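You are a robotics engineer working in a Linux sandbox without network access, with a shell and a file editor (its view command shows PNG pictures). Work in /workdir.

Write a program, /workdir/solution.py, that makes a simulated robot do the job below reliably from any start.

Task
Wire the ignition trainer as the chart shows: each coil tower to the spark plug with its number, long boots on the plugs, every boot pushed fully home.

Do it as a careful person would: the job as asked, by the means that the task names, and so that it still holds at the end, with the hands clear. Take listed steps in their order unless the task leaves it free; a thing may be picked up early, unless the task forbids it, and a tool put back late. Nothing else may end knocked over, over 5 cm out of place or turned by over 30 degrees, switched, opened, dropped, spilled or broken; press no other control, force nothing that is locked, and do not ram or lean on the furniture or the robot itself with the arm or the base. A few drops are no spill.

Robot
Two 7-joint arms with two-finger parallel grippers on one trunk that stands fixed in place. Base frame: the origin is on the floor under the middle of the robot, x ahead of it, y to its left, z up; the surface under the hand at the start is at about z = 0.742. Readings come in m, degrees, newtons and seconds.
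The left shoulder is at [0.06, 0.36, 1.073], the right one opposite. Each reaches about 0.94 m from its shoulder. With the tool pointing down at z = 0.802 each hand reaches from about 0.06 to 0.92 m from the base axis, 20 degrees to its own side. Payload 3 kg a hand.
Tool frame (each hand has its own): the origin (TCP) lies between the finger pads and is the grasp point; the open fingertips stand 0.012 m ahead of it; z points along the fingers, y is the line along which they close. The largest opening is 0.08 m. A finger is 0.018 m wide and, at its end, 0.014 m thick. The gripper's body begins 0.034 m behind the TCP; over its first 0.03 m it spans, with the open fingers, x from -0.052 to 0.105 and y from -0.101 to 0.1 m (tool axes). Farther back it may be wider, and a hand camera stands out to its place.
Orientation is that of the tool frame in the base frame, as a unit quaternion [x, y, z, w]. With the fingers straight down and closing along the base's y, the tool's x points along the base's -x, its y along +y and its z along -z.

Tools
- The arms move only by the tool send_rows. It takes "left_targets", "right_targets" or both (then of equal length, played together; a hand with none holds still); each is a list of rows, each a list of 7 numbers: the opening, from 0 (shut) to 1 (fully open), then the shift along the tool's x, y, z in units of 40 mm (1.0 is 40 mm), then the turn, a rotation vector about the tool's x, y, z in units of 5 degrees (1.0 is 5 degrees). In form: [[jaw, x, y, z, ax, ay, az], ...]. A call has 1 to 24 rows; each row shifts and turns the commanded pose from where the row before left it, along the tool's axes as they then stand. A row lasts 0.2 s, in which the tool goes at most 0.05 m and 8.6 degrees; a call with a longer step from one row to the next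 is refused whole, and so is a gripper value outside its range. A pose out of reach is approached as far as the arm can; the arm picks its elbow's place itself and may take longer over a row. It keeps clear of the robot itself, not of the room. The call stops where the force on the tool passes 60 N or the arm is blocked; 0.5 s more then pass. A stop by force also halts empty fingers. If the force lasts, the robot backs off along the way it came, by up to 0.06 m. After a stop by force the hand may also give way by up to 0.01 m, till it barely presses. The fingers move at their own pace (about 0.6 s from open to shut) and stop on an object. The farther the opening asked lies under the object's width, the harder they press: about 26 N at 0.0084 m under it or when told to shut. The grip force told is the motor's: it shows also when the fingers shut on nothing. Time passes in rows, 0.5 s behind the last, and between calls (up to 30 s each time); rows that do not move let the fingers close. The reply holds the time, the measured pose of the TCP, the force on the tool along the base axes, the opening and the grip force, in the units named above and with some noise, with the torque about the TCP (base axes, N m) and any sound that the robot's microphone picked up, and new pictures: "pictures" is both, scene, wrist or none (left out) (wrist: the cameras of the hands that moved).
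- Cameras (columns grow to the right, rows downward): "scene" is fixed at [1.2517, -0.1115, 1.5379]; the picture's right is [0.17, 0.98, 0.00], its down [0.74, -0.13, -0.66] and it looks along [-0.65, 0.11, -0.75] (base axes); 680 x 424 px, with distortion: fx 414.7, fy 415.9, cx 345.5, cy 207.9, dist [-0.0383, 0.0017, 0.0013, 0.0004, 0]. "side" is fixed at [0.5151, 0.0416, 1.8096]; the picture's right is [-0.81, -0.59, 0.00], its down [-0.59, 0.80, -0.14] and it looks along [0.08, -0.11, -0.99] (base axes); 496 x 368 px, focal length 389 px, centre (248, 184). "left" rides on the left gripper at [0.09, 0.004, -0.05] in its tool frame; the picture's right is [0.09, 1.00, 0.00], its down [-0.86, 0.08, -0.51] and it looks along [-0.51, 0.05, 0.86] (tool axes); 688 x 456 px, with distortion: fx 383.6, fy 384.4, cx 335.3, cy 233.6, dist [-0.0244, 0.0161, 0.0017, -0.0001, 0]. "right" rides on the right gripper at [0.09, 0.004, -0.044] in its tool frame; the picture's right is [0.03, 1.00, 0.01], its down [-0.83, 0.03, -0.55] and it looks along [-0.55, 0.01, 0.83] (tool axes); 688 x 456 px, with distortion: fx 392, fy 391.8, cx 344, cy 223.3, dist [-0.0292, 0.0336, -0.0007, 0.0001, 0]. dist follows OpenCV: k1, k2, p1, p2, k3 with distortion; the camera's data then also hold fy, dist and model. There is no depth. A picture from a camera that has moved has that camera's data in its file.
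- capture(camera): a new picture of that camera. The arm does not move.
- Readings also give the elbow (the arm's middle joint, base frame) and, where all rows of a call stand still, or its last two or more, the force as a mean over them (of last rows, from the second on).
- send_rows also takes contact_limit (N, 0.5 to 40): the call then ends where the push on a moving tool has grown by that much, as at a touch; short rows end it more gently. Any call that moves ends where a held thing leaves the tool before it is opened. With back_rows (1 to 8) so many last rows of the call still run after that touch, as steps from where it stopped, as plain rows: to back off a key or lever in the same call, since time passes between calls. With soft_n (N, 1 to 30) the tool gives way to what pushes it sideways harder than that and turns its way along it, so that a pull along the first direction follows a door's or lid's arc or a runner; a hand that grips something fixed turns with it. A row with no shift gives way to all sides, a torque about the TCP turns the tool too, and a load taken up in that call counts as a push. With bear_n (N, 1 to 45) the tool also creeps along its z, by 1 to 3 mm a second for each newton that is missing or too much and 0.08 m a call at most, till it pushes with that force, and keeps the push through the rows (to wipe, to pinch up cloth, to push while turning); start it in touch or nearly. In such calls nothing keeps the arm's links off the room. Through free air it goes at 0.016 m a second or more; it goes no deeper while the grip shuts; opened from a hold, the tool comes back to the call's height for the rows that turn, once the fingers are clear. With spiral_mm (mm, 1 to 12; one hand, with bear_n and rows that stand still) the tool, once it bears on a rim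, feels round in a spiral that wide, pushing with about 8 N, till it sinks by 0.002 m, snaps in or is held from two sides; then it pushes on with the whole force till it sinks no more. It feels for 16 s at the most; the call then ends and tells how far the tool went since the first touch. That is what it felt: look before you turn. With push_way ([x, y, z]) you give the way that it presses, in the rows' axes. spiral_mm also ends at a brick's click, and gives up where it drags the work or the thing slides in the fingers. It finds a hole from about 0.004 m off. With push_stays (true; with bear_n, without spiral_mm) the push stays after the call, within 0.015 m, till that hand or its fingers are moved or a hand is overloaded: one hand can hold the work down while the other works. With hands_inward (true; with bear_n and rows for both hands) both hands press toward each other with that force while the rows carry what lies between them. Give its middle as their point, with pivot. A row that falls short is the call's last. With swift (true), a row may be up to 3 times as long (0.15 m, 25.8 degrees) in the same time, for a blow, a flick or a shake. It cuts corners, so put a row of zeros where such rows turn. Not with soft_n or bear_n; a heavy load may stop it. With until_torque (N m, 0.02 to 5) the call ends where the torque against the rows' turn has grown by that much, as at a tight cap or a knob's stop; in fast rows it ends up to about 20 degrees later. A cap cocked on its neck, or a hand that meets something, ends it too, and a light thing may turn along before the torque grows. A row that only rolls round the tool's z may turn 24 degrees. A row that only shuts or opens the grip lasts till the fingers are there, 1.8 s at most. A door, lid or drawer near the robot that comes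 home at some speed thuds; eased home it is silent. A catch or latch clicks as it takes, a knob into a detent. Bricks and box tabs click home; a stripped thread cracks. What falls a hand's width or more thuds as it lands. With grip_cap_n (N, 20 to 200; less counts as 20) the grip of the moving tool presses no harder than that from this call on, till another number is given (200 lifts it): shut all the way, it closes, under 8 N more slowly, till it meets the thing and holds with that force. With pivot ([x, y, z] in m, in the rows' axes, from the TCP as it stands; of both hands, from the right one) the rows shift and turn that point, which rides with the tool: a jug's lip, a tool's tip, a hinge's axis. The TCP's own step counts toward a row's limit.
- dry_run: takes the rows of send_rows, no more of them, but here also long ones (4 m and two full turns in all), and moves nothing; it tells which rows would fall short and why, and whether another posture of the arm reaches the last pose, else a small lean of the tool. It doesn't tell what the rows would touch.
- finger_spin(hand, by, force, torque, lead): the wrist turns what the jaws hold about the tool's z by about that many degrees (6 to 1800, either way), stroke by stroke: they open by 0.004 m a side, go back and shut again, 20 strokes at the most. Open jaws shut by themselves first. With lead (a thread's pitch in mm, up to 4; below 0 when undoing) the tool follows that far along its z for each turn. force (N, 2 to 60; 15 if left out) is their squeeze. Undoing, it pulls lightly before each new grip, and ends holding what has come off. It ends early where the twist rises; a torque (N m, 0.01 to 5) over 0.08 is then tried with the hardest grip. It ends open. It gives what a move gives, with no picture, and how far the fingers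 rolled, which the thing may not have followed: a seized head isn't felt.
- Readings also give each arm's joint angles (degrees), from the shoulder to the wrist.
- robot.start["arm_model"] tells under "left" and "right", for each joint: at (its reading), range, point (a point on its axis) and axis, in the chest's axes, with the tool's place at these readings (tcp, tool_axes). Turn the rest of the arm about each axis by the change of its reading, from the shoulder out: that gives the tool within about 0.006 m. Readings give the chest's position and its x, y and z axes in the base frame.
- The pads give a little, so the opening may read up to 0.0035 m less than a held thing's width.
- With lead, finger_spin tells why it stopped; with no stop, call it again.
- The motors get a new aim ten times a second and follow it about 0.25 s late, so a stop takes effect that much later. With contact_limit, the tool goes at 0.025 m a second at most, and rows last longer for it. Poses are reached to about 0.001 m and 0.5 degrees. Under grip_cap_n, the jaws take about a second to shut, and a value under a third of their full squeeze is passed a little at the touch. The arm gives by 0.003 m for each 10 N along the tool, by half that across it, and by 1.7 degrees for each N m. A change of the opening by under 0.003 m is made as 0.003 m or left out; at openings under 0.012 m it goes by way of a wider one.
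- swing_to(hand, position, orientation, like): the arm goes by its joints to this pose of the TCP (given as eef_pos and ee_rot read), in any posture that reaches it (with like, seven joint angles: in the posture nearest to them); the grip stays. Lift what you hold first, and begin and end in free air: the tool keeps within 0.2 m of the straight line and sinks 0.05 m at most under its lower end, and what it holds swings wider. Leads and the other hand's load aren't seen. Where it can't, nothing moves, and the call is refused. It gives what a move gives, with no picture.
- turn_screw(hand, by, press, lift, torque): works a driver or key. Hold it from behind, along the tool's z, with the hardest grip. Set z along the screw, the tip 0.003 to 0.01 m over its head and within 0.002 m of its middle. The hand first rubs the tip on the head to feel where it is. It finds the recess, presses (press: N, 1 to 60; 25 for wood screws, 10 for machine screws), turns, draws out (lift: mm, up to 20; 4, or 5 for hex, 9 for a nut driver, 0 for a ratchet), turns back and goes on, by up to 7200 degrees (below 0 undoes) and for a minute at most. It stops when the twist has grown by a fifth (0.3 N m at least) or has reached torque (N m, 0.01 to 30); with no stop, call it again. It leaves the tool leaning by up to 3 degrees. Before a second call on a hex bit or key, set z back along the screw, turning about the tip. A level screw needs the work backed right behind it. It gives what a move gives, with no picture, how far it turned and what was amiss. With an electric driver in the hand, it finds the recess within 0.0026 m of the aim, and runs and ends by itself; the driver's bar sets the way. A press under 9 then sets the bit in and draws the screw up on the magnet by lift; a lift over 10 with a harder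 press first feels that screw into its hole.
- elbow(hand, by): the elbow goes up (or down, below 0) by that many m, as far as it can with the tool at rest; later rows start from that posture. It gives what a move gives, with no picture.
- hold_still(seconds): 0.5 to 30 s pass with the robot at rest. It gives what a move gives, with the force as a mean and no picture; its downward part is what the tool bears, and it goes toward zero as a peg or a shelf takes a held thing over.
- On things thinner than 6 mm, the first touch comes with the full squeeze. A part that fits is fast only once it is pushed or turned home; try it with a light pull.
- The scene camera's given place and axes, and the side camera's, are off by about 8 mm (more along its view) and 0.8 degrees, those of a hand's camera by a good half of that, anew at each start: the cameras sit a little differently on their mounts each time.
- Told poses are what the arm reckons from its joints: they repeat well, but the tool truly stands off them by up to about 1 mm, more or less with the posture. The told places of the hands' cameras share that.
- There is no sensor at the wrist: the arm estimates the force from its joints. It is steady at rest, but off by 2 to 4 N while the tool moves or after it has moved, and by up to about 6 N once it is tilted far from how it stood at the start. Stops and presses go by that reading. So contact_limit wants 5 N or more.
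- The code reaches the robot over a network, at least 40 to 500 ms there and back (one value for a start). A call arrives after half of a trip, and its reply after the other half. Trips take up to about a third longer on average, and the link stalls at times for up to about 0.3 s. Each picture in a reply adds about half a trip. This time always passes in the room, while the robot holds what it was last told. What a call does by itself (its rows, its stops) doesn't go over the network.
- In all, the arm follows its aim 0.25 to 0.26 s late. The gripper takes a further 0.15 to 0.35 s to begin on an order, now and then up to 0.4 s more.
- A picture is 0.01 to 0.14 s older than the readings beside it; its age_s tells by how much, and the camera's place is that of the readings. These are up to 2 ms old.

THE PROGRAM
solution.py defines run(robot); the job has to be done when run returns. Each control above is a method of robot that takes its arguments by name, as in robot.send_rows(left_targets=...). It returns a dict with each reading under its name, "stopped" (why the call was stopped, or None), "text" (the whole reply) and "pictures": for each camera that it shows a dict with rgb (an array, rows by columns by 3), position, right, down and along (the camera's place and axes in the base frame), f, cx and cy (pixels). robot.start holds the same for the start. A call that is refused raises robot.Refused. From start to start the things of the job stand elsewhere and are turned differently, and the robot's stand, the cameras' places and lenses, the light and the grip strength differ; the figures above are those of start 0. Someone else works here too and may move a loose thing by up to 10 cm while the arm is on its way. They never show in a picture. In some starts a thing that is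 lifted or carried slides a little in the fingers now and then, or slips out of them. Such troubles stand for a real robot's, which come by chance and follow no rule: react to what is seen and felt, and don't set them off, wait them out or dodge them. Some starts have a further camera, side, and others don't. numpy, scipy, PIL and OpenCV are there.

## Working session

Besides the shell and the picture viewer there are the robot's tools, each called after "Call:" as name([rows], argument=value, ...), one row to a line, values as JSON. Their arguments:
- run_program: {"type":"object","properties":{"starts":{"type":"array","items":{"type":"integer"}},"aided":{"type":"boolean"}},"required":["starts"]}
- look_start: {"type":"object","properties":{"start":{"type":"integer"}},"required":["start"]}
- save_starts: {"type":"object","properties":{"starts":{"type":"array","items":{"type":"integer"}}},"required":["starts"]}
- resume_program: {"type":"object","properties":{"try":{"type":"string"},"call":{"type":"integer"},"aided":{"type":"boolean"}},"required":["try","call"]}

Start 0 reads:
time: 0.0
left_eef_pos: [0.4972, 0.1766, 1.0295]
left_ee_rot: [0.0, 1.0, 0.0, 0.0]
left_force: [0.0, 0.0, 0.0]
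left_wrist_torque: [0.0, 0.0, 0.0]
left_finger_gap: 0.0802
left_gripper_force: 0.1
left_joint angles: [16.6, -9.7, 6.0, 136.2, 1.3, 53.5, 21.8]
left_elbow: [0.084, 0.344, 1.398]
right_eef_pos: [0.6112, -0.2959, 1.03]
right_ee_rot: [0.0, 1.0, 0.0, 0.0]
right_force: [0.0, 0.0, 0.0]
right_wrist_torque: [0.0, 0.0, 0.0]
right_finger_gap: 0.0802
right_gripper_force: 0.0
right_joint angles: [5.3, 3.7, 1.4, 120.3, -0.1, 56.0, 6.7]
right_elbow: [0.162, -0.349, 1.3829]
chest position: [0.0001, -0.0001, 1.0728]
chest axes: [[1.0, 0.0, 0.0], [0.0, 1.0, 0.0], [0.0, 0.0, 1.0]]
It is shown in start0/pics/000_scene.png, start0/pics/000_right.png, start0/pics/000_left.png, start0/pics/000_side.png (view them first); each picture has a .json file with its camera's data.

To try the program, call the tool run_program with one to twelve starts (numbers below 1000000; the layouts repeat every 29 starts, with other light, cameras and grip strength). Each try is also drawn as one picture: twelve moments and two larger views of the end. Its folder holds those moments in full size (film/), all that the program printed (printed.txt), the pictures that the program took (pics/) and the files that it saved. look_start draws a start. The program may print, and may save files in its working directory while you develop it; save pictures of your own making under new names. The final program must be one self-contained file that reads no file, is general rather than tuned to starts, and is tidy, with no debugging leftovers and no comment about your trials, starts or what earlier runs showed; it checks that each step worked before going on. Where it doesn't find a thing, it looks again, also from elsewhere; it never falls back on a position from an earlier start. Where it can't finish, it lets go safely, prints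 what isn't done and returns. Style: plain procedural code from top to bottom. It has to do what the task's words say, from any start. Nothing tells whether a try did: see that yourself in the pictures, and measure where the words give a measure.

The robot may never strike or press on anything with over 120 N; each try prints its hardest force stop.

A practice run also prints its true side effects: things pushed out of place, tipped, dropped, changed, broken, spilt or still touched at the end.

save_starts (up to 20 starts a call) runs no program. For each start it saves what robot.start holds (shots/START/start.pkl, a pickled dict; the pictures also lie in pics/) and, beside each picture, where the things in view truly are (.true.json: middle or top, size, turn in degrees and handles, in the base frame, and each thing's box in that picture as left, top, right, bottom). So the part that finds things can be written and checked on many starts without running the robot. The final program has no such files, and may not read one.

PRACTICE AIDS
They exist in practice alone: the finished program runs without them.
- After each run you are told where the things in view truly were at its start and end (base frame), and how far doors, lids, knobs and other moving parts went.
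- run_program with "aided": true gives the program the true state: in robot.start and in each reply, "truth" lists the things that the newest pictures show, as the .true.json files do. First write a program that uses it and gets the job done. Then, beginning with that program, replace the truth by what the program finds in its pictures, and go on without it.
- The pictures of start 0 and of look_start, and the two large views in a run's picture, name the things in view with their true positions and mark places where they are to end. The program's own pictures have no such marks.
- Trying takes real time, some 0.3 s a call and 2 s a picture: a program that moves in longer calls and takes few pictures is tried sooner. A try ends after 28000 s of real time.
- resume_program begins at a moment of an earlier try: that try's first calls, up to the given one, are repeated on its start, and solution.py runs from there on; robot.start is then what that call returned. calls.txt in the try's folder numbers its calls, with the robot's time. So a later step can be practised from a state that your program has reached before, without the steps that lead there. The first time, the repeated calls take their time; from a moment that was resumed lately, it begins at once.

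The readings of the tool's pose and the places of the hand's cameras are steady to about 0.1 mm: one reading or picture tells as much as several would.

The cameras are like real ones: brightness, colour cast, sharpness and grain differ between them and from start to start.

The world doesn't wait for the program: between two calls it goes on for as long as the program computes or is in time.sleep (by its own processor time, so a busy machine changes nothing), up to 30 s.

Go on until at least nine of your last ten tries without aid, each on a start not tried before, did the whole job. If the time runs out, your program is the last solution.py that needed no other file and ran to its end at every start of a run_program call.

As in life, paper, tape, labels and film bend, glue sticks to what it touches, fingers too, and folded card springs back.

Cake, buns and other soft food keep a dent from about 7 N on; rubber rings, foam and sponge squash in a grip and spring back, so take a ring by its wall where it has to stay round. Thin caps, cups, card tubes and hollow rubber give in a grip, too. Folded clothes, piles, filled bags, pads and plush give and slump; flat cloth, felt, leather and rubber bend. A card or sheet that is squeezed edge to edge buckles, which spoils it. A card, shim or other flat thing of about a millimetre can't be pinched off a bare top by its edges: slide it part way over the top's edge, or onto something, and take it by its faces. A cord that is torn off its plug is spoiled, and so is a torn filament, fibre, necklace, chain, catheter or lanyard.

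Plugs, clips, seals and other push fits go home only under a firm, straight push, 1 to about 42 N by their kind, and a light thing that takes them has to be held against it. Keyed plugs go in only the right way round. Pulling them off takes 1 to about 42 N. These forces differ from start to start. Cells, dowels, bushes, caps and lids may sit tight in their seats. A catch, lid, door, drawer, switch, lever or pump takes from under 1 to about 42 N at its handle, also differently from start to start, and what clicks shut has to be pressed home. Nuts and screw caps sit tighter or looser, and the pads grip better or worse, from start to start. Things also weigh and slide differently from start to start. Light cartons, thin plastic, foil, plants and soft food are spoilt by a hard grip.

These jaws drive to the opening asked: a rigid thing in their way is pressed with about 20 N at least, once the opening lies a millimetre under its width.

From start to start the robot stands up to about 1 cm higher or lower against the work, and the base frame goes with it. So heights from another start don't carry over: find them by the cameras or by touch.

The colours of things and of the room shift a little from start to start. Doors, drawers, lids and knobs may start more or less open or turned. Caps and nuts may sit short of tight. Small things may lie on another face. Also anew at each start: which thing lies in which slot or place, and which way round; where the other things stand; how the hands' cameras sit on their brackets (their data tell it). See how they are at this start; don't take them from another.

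```bash
cd /workdir; ls -laR . | head -50; cat start0/pics/*.json; nproc; free -g; python -V
```

```text
.:
total 16
drwxr-xr-x  4 agent agent 4096 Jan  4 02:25 .
drwxr-xr-x 22 root  root  4096 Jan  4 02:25 ..
drwxr-xr-x  2 agent agent 4096 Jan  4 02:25 pics
drwxr-xr-x  3 agent agent 4096 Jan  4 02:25 start0

./pics:
total 8
drwxr-xr-x 2 agent agent 4096 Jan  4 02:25 .
drwxr-xr-x 4 agent agent 4096 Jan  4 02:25 ..

./start0:
total 12
drwxr-xr-x 3 agent agent 4096 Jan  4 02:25 .
drwxr-xr-x 4 agent agent 4096 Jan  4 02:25 ..
drwxr-xr-x 2 agent agent 4096 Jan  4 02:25 pics

./start0/pics:
total 1524
drwxr-xr-x 2 agent agent   4096 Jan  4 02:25 .
drwxr-xr-x 3 agent agent   4096 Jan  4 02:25 ..
-rw-r--r-- 1 agent agent    276 Jan  1  1970 000_left.json
-rw-r--r-- 1 agent agent 449619 Jan  1  1970 000_left.png
-rw-r--r-- 1 agent agent    277 Jan  1  1970 000_right.json
-rw-r--r-- 1 agent agent 409257 Jan  1  1970 000_right.png
-rw-r--r-- 1 agent agent    276 Jan  1  1970 000_scene.json
-rw-r--r-- 1 agent agent 363240 Jan  1  1970 000_scene.png
-rw-r--r-- 1 agent agent    199 Jan  1  1970 000_side.json
-rw-r--r-- 1 agent agent 307996 Jan  1  1970 000_side.png
{"position": [0.4049, 0.1816, 1.0788], "right": [-0.0912, 0.9959, 0.0006], "down": [0.858, 0.0782, 0.5075], "along": [0.5054, 0.0468, -0.8616], "f": 383.6, "cx": 335.3, "cy": 233.6, "fy": 384.4, "dist": [-0.0244, 0.0161, 0.0017, -0.0001, 0], "model": "radial", "age_s": 0.021}{"position": [0.5222, -0.2912, 1.0753], "right": [-0.0274, 0.9996, -0.0053], "down": [0.8347, 0.0258, 0.55], "along": [0.5499, 0.0106, -0.8351], "f": 392.0, "cx": 344.0, "cy": 223.3, "fy": 391.8, "dist": [-0.0292, 0.0336, -0.0007, 0.0001, 0], "model": "radial", "age_s": 0.049}{"position": [1.2517, -0.1115, 1.5379], "right": [0.1735, 0.9848, 0.0], "down":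 [0.7415, -0.1306, -0.6582], "along": [-0.6482, 0.1142, -0.7529], "f": 414.7, "cx": 345.5, "cy": 207.9, "fy": 415.9, "dist": [-0.0383, 0.0017, 0.0013, 0.0004, 0], "model": "radial", "age_s": 0.014}{"position": [0.5151, 0.0416, 1.8096], "right": [-0.8055, -0.5926, 0.0], "down": [-0.5869, 0.7976, -0.1391], "along": [0.0825, -0.1121, -0.9903], "f": 389.4, "cx": 248.0, "cy": 184.0, "age_s": 0.014}2
               total        used        free      shared  buff/cache   available
Mem:               3           0           3           0           0           3
Swap:              0           0           0
Python 3.13.15
```

View /workdir/start0/pics/000_scene.png

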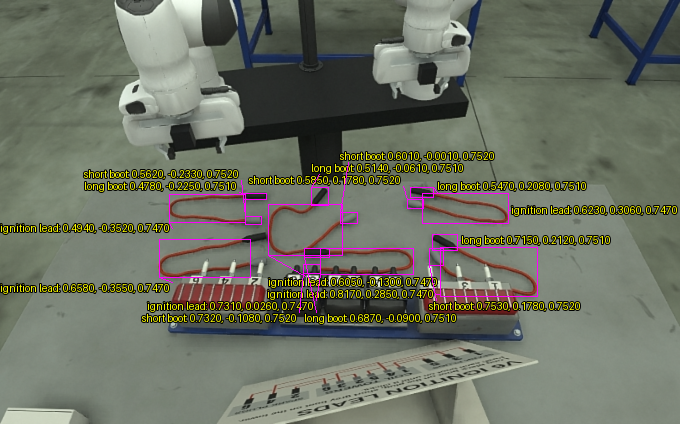

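View /workdir/start0/pics/000_right.png

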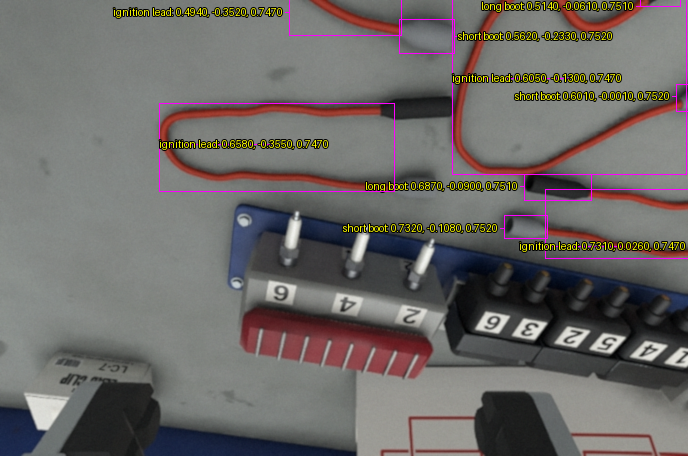

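View /workdir/start0/pics/000_left.png

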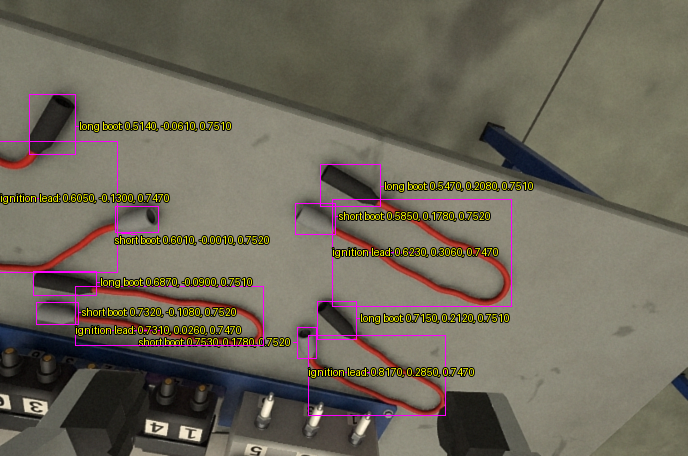

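View /workdir/start0/pics/000_side.png

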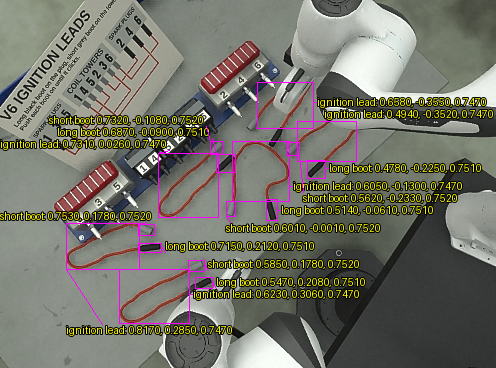

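Call:
save_starts(starts=[0,1,2,3,4,5,6,7,8,9,10,11,12,13,14,15,16,17,18,19])

```text
shots/0: start.pkl, pics/000_scene.true.json, pics/000_right.true.json, pics/000_left.true.json, pics/000_side.true.json
shots/1: start.pkl, pics/000_scene.true.json, pics/000_right.true.json, pics/000_left.true.json, pics/000_side.true.json
shots/2: start.pkl, pics/000_scene.true.json, pics/000_right.true.json, pics/000_left.true.json, pics/000_side.true.json
shots/3: start.pkl, pics/000_scene.true.json, pics/000_right.true.json, pics/000_left.true.json, pics/000_side.true.json
shots/4: start.pkl, pics/000_scene.true.json, pics/000_right.true.json, pics/000_left.true.json, pics/000_side.true.json
shots/5: start.pkl, pics/000_scene.true.json, pics/000_right.true.json, pics/000_left.true.json, pics/000_side.true.json
shots/6: start.pkl, pics/000_scene.true.json, pics/000_right.true.json, pics/000_left.true.json, pics/000_side.true.json
shots/7: start.pkl, pics/000_scene.true.json, pics/000_right.true.json, pics/000_left.true.json, pics/000_side.true.json
shots/8: start.pkl, pics/000_scene.true.json, pics/000_right.true.json, pics/000_left.true.json, pics/000_side.true.json
shots/9: start.pkl, pics/000_scene.true.json, pics/000_right.true.json, pics/000_left.true.json, pics/000_side.true.json
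shots/10: start.pkl, pics/000_scene.true.json, pics/000_right.true.json, pics/000_left.true.json, pics/000_side.true.json
shots/11: start.pkl, pics/000_scene.true.json, pics/000_right.true.json, pics/000_left.true.json, pics/000_side.true.json
shots/12: start.pkl, pics/000_scene.true.json, pics/000_right.true.json, pics/000_left.true.json, pics/000_side.true.json
shots/13: start.pkl, pics/000_scene.true.json, pics/000_right.true.json, pics/000_left.true.json, pics/000_side.true.json
shots/14: start.pkl, pics/000_scene.true.json, pics/000_right.true.json, pics/000_left.true.json, pics/000_side.true.json
shots/15: start.pkl, pics/000_scene.true.json, pics/000_right.true.json, pics/000_left.true.json, pics/000_side.true.json
shots/16: start.pkl, pics/000_scene.true.json, pics/000_right.true.json, pics/000_left.true.json, pics/000_side.true.json
shots/17: start.pkl, pics/000_scene.true.json, pics/000_right.true.json, pics/000_left.true.json, pics/000_side.true.json
shots/18: start.pkl, pics/000_scene.true.json, pics/000_right.true.json, pics/000_left.true.json, pics/000_side.true.json
shots/19: start.pkl, pics/000_scene.true.json, pics/000_right.true.json, pics/000_left.true.json, pics/000_side.true.json
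```

```bash
cd /workdir; ls shots/0/pics; cat shots/0/pics/000_scene.true.json; echo; python -c "
import pickle
s=pickle.load(open('shots/0/start.pkl','rb'))
for k,v in s.items():
    if k=='pictures':
        for c,p in v.items(): print(c,{a:(b if a!='rgb' else b.shape) for a,b in p.items()})
    else: print(k,repr(v))
"; pip list 2>/dev/null
```

```text
000_left.json
000_left.png
000_left.true.json
000_right.json
000_right.png
000_right.true.json
000_scene.json
000_scene.png
000_scene.true.json
000_side.json
000_side.png
000_side.true.json
{"time_s": 0.0, "things": [{"name": "ignition lead", "centre": [0.623, 0.306, 0.747], "corners": [[0.646, 0.394, 0.746], [0.559, 0.232, 0.751], [0.593, 0.193, 0.752], [0.675, 0.383, 0.746]], "top_z": 0.752, "box": [422, 193, 508, 223]}, {"name": "long boot", "centre": [0.547, 0.208, 0.751], "size": [0.017, 0.017, 0.058], "yaw": -159.0, "tilt": 90, "foot_top_z": [0.742, 0.759], "box": [410, 187, 433, 197]}, {"name": "short boot", "centre": [0.585, 0.178, 0.752], "size": [0.019, 0.019, 0.038], "yaw": 123.0, "tilt": 90, "foot_top_z": [0.742, 0.761], "box": [407, 199, 423, 208]}, {"name": "ignition lead", "centre": [0.605, -0.13, 0.747], "corners": [[0.607, -0.017, 0.752], [0.535, -0.078, 0.751], [0.596, -0.195, 0.746], [0.674, -0.158, 0.746]], "top_z": 0.752, "box": [268, 204, 342, 255]}, {"name": "long boot", "centre": [0.514, -0.061, 0.751], "size": [0.017, 0.017, 0.058], "yaw": -122.0, "tilt": 90, "foot_top_z": [0.742, 0.759], "box": [311, 187, 328, 205]}, {"name": "short boot", "centre": [0.601, -0.001, 0.752], "size": [0.019, 0.019, 0.038], "yaw": 112.0, "tilt": 90, "foot_top_z": [0.742, 0.761], "box": [340, 212, 357, 223]}, {"name": "ignition lead", "centre": [0.494, -0.352, 0.747], "corners": [[0.559, -0.25, 0.752], [0.473, -0.252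, 0.751], [0.455, -0.435, 0.746], [0.493, -0.441, 0.746]], "top_z": 0.752, "box": [169, 194, 245, 222]}, {"name": "long boot", "centre": [0.478, -0.225, 0.751], "size": [0.017, 0.017, 0.058], "yaw": -155.0, "tilt": 90, "foot_top_z": [0.742, 0.759], "box": [243, 193, 266, 199]}, {"name": "short boot", "centre": [0.562, -0.233, 0.752], "size": [0.019, 0.019, 0.038], "yaw": 36.0, "tilt": 90, "foot_top_z": [0.742, 0.761], "box": [245, 216, 261, 224]}, {"name": "ignition lead", "centre": [0.817, 0.285, 0.747], "corners": [[0.853, 0.37, 0.746], [0.735, 0.23, 0.751], [0.769, 0.182, 0.752], [0.878, 0.353, 0.746]], "top_z": 0.752, "box": [440, 247, 537, 296]}, {"name": "long boot", "centre": [0.715, 0.212, 0.751], "size": [0.017, 0.017, 0.058], "yaw": -114.0, "tilt": 90, "foot_top_z": [0.742, 0.759], "box": [432, 234, 457, 250]}, {"name": "short boot", "centre": [0.753, 0.178, 0.752], "size": [0.019, 0.019, 0.038], "yaw": 96.0, "tilt": 90, "foot_top_z": [0.742, 0.762], "box": [429, 248, 443, 265]}, {"name": "ignition lead", "centre": [0.731, 0.026, 0.747], "corners": [[0.759, 0.115, 0.746], [0.728, 0.117, 0.746], [0.691, -0.063, 0.751], [0.735, -0.091, 0.752]], "top_z": 0.752, "box": [320, 248, 413, 274]}, {"name": "long boot", "centre": [0.687, -0.09, 0.751], "size": [0.017, 0.017, 0.058], "yaw": -9.0, "tilt": 90, "foot_top_z": [0.742, 0.759], "box": [304, 248, 329, 257]}, {"name": "short boot", "centre": [0.732, -0.108, 0.752], "size": [0.019, 0.019, 0.038], "yaw": 139.0, "tilt": 90, "foot_top_z": [0.742, 0.761], "box": [303, 264, 320, 273]}, {"name": "ignition lead", "centre": [0.658, -0.355, 0.747], "corners": [[0.691, -0.242, 0.752], [0.62, -0.259, 0.751], [0.636, -0.443, 0.746], [0.675, -0.444, 0.746]], "top_z": 0.752, "box": [159, 239, 250, 277]}]}
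stopped None
text 'time: 0.0\nleft_eef_pos: [0.4972, 0.1766, 1.0295]\nleft_ee_rot: [0.0, 1.0, 0.0, 0.0]\nleft_force: [0.0, 0.0, 0.0]\nleft_wrist_torque: [0.0, 0.0, 0.0]\nleft_finger_gap: 0.0802\nleft_gripper_force: 0.1\nleft_joint angles: [16.6, -9.7, 6.0, 136.2, 1.3, 53.5, 21.8]\nleft_elbow: [0.084, 0.344, 1.398]\nright_eef_pos: [0.6112, -0.2959, 1.03]\nright_ee_rot: [0.0, 1.0, 0.0, 0.0]\nright_force: [0.0, 0.0, 0.0]\nright_wrist_torque: [0.0, 0.0, 0.0]\nright_finger_gap: 0.0802\nright_gripper_force: 0.0\nright_joint angles: [5.3, 3.7, 1.4, 120.3, -0.1, 56.0, 6.7]\nright_elbow: [0.162, -0.349, 1.3829]\nchest position: [0.0001, -0.0001, 1.0728]\nchest axes: [[1.0, 0.0, 0.0], [0.0, 1.0, 0.0], [0.0, 0.0, 1.0]]'
time 0.0
left_eef_pos [0.4972, 0.1766, 1.0295]
left_ee_rot [0.0, 1.0, 0.0, 0.0]
left_force [0.0, 0.0, 0.0]
left_wrist_torque [0.0, 0.0, 0.0]
left_finger_gap 0.0802
left_gripper_force 0.1
left_joint angles [16.6, -9.7, 6.0, 136.2, 1.3, 53.5, 21.8]
left_elbow [0.084, 0.344, 1.398]
right_eef_pos [0.6112, -0.2959, 1.03]
right_ee_rot [0.0, 1.0, 0.0, 0.0]
right_force [0.0, 0.0, 0.0]
right_wrist_torque [0.0, 0.0, 0.0]
right_finger_gap 0.0802
right_gripper_force 0.0
right_joint angles [5.3, 3.7, 1.4, 120.3, -0.1, 56.0, 6.7]
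right_elbow [0.162, -0.349, 1.3829]
chest position [0.0001, -0.0001, 1.0728]
chest axes [[1.0, 0.0, 0.0], [0.0, 1.0, 0.0], [0.0, 0.0, 1.0]]
scene {'position': array([ 1.2517, -0.1115,  1.5379]), 'right': array([0.1735, 0.9848, 0.    ]), 'down': array([ 0.7415, -0.1306, -0.6582]), 'along': array([-0.6482,  0.1142, -0.7529]), 'f': 414.7, 'cx': 345.5, 'cy': 207.9, 'fy': 415.9, 'dist': array([-0.0383,  0.0017,  0.0013,  0.0004,  0.    ]), 'model': 'radial', 'age_s': 0.014, 'rgb': (424, 680, 3)}
right {'position': array([ 0.5222, -0.2912,  1.0753]), 'right': array([-0.0274,  0.9996, -0.0053]), 'down': array([0.8347, 0.0258, 0.55  ]), 'along': array([ 0.5499,  0.0106, -0.8351]), 'f': 392.0, 'cx': 344.0, 'cy': 223.3, 'fy': 391.8, 'dist': array([-0.0292,  0.0336, -0.0007,  0.0001,  0.    ]), 'model': 'radial', 'age_s': 0.049, 'rgb': (456, 688, 3)}
left {'position': array([0.4049, 0.1816, 1.0788]), 'right': array([-9.120e-02,  9.959e-01,  6.000e-04]), 'down': array([0.858 , 0.0782, 0.5075]), 'along': array([ 0.5054,  0.0468, -0.8616]), 'f': 383.6, 'cx': 335.3, 'cy': 233.6, 'fy': 384.4, 'dist': array([-0.0244,  0.0161,  0.0017, -0.0001,  0.    ]), 'model': 'radial', 'age_s': 0.021, 'rgb': (456, 688, 3)}
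side {'position': array([0.5151, 0.0416, 1.8096]), 'right': array([-0.8055, -0.5926,  0.    ]), 'down': array([-0.5869,  0.7976, -0.1391]), 'along': array([ 0.0825, -0.1121, -0.9903]), 'f': 389.4, 'cx': 248.0, 'cy': 184.0, 'age_s': 0.014, 'rgb': (368, 496, 3)}
arm_model {'left': {'at': [16.61, -9.74, 6.04, 136.16, 1.28, 53.52, 21.79], 'range': [[-164.0, 164.0], [-99.0, 99.0], [-164.0, 164.0], [6.0, 174.0], [-164.0, 164.0], [-33.0, 179.0], [-209.0, 119.0]], 'point': [[0.06, 0.36, 0.0], [0.06, 0.36, 0.0], [0.0088, 0.3753, 0.3114], [0.0838, 0.3439, 0.3253], [0.4153, 0.2092, 0.1635], [0.4153, 0.2092, 0.1635], [0.4971, 0.1765, 0.0565]], 'axis': [[0.0, 0.0, -1.0], [0.2859, 0.9583, 0.0], [0.1621, -0.0484, -0.9856], [0.3836, 0.9233, 0.0178], [-0.7467, 0.2988, 0.5943], [0.3714, 0.9285, -0.0002], [-0.0002, 0.0003, 1.0]], 'slides': [False, False, False, False, False, False, False], 'tcp': [0.4971, 0.1765, -0.0435], 'tool_axes': [[-1.0, 0.0003, -0.0002], [0.0003, 1.0, -0.0003], [0.0002, -0.0003, -1.0]]}, 'right': {'at': [5.3, 3.67, 1.37, 120.29, -0.11, 56.05, 6.7], 'range': [[-164.0, 164.0], [-99.0, 99.0], [-164.0, 164.0], [6.0, 174.0], [-164.0, 164.0], [-33.0, 179.0], [-209.0, 119.0]], 'point': [[0.06, -0.36, 0.0], [0.06, -0.36, 0.0], [0.0801, -0.3581, 0.3154], [0.1619, -0.3486, 0.3101], [0.524, -0.3061, 0.164], [0.524, -0.3061, 0.164], [0.6114, -0.2958, 0.057]], 'axis': [[0.0, 0.0, 1.0], [-0.0923, 0.9957, 0.0], [0.0637, 0.0059, 0.998], [-0.116, 0.9932, 0.0015], [0.8237, 0.0971, -0.5586], [-0.1171, 0.9931, 0.0], [-0.0001, 0.0, -1.0]], 'slides': [False, False, False, False, False, False, False], 'tcp': [0.6114, -0.2958, -0.043], 'tool_axes': [[-1.0, -0.0003, 0.0001], [-0.0003, 1.0, 0.0], [-0.0001, 0.0, -1.0]]}}
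```

```bash
cd /workdir; mkdir -p v; cat > mont.py <<'E'
import pickle,sys,numpy as np,cv2
def mont(ims,cols,name,scale=1):
    h=max(i.shape[0] for i in ims); w=max(i.shape[1] for i in ims)
    rows=(len(ims)+cols-1)//cols
    M=np.zeros((rows*h,cols*w,3),np.uint8)
    for k,i in enumerate(ims):
        M[k//cols*h:k//cols*h+i.shape[0],k%cols*w:k%cols*w+i.shape[1]]=i
    if scale!=1: M=cv2.resize(M,None,fx=scale,fy=scale,interpolation=cv2.INTER_CUBIC if scale>1 else cv2.INTER_AREA)
    cv2.imwrite(name,M[...,::-1])
if __name__=='__main__':
    S=[pickle.load(open(f'shots/{i}/start.pkl','rb')) for i in range(20)]
    mont([s['pictures']['scene']['rgb'] for s in S[:9]],3,'v/a.png')
    mont([s['pictures']['scene']['rgb'] for s in S[9:18]],3,'v/b.png')
    mont([s['pictures']['side']['rgb'] for s in S[:12]],4,'v/c.png')
    for s in S: print(s['left_eef_pos'],s['right_eef_pos'],s['chest position'],[(k,p['rgb'].shape,p['f']) for k,p in s['pictures'].items()], s['pictures']['scene']['position'])
E
python mont.py; python -c "import cv2,scipy,numpy;print(cv2.__version__,scipy.__version__,numpy.__version__)"
```

```text
[0.4972, 0.1766, 1.0295] [0.6112, -0.2959, 1.03] [0.0001, -0.0001, 1.0728] [('scene', (424, 680, 3), 414.7), ('right', (456, 688, 3), 392.0), ('left', (456, 688, 3), 383.6), ('side', (368, 496, 3), 389.4)] [ 1.2517 -0.1115  1.5379]
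[0.5807, 0.1939, 1.0727] [0.5816, -0.3056, 1.0871] [0.0, 0.0001, 1.073] [('scene', (424, 680, 3), 411.9), ('right', (456, 688, 3), 345.4), ('left', (456, 688, 3), 388.9), ('side', (368, 496, 3), 345.6)] [0.1642 0.6615 1.4729]
[0.6187, 0.2192, 1.077] [0.5291, -0.2634, 1.0934] [0.0001, -0.0001, 1.0731] [('scene', (424, 680, 3), 409.7), ('right', (456, 688, 3), 398.4), ('left', (456, 688, 3), 418.4), ('side', (368, 496, 3), 393.1)] [ 1.0596 -0.4798  1.6322]
[0.5681, 0.2098, 1.1231] [0.564, -0.3709, 1.1013] [-0.0001, 0.0, 1.073] [('scene', (424, 680, 3), 450.8), ('right', (456, 688, 3), 414.7), ('left', (456, 688, 3), 362.8), ('side', (368, 496, 3), 351.1)] [ 1.21   -0.06    1.6324]
[0.6113, 0.1402, 1.1145] [0.5458, -0.3446, 1.058] [0.0002, -0.0001, 1.073] [('scene', (424, 680, 3), 487.0), ('right', (456, 688, 3), 395.5), ('left', (456, 688, 3), 367.2), ('side', (368, 496, 3), 420.7)] [ 1.0622 -0.1025  1.6231]
[0.4992, 0.123, 1.0549] [0.6017, -0.3028, 1.0319] [-0.0001, 0.0001, 1.073] [('scene', (424, 680, 3), 542.5), ('right', (456, 688, 3), 443.1), ('left', (456, 688, 3), 388.8), ('side', (368, 496, 3), 319.9)] [0.4305 0.8997 1.714 ]
[0.5533, 0.2058, 1.1033] [0.5745, -0.2285, 1.1203] [0.0001, -0.0002, 1.0729] [('scene', (424, 680, 3), 424.7), ('right', (456, 688, 3), 360.7), ('left', (456, 688, 3), 406.6), ('side', (368, 496, 3), 346.6)] [ 0.9688 -0.0757  1.623 ]
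[0.5835, 0.1785, 1.0229] [0.4512, -0.278, 1.0148] [-0.0, 0.0001, 1.0731] [('scene', (424, 680, 3), 399.5), ('right', (456, 688, 3), 361.6), ('left', (456, 688, 3), 379.3), ('side', (368, 496, 3), 490.3)] [ 0.5348 -0.5719  1.6666]
[0.4081, 0.0447, 1.1112] [0.4734, -0.4717, 1.0343] [0.0002, -0.0001, 1.073] [('scene', (424, 680, 3), 426.2), ('right', (456, 688, 3), 372.1), ('left', (456, 688, 3), 366.5), ('side', (368, 496, 3), 326.3)] [ 1.0529 -0.1631  1.6587]
[0.6407, 0.2217, 1.0775] [0.5385, -0.192, 1.0262] [-0.0001, 0.0001, 1.0728] [('scene', (424, 680, 3), 468.0), ('right', (456, 688, 3), 379.5), ('left', (456, 688, 3), 367.5), ('side', (368, 496, 3), 394.1)] [0.3928 0.6375 1.5208]
[0.4082, 0.0432, 1.0977] [0.4938, -0.4036, 1.1172] [-0.0, 0.0001, 1.073] [('scene', (424, 680, 3), 553.4), ('right', (456, 688, 3), 403.7), ('left', (456, 688, 3), 362.7), ('side', (368, 496, 3), 374.7)] [0.1778 0.8455 1.7206]
[0.561, 0.1396, 1.0933] [0.6, -0.2878, 1.0528] [-0.0001, -0.0002, 1.0729] [('scene', (424, 680, 3), 436.8), ('right', (456, 688, 3), 396.0), ('left', (456, 688, 3), 381.5), ('side', (368, 496, 3), 384.5)] [0.4224 0.7167 1.3975]
[0.6035, 0.1464, 1.0634] [0.5415, -0.3, 1.0858] [-0.0, -0.0001, 1.073] [('scene', (424, 680, 3), 474.3), ('right', (456, 688, 3), 403.7), ('left', (456, 688, 3), 348.1), ('side', (368, 496, 3), 389.2)] [0.485  0.6608 1.5423]
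[0.5095, 0.171, 1.097] [0.6169, -0.3102, 1.1154] [-0.0002, 0.0, 1.0729] [('scene', (424, 680, 3), 419.7), ('right', (456, 688, 3), 354.2), ('left', (456, 688, 3), 372.5), ('side', (368, 496, 3), 335.6)] [ 1.2074 -0.4056  1.5307]
[0.5158, 0.0986, 1.0987] [0.5377, -0.3825, 1.0492] [0.0, 0.0001, 1.0731] [('scene', (424, 680, 3), 444.6), ('right', (456, 688, 3), 361.2), ('left', (456, 688, 3), 421.4), ('side', (368, 496, 3), 305.8)] [0.3389 0.6355 1.3662]
[0.6108, 0.2331, 1.0676] [0.6273, -0.2544, 1.1214] [0.0, 0.0001, 1.0733] [('scene', (424, 680, 3), 487.6), ('right', (456, 688, 3), 380.5), ('left', (456, 688, 3), 348.2), ('side', (368, 496, 3), 310.7)] [ 0.0954 -0.6151  1.4331]
[0.5447, 0.1195, 1.102] [0.5741, -0.2726, 1.0436] [0.0002, 0.0002, 1.0731] [('scene', (424, 680, 3), 542.5), ('right', (456, 688, 3), 357.7), ('left', (456, 688, 3), 345.3), ('side', (368, 496, 3), 360.1)] [0.2329 0.9915 1.5995]
[0.6715, 0.1173, 1.0637] [0.5882, -0.3208, 1.063] [-0.0001, 0.0, 1.0729] [('scene', (424, 680, 3), 570.1), ('right', (456, 688, 3), 366.9), ('left', (456, 688, 3), 356.1), ('side', (368, 496, 3), 373.2)] [0.453  0.7656 1.4426]
[0.6526, 0.2097, 1.0958] [0.5671, -0.3608, 1.055] [0.0002, 0.0002, 1.073] [('scene', (424, 680, 3), 461.2), ('right', (456, 688, 3), 409.9), ('left', (456, 688, 3), 404.7), ('side', (368, 496, 3), 376.8)] [0.0773 0.6355 1.3865]
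[0.503, 0.1738, 1.0593] [0.5732, -0.296, 1.1176] [0.0001, 0.0001, 1.0732] [('scene', (424, 680, 3), 575.8), ('right', (456, 688, 3), 404.9), ('left', (456, 688, 3), 334.0), ('side', (368, 496, 3), 391.0)] [0.0818 0.9947 1.5326]
4.12.0 1.16.1 2.3.5
```

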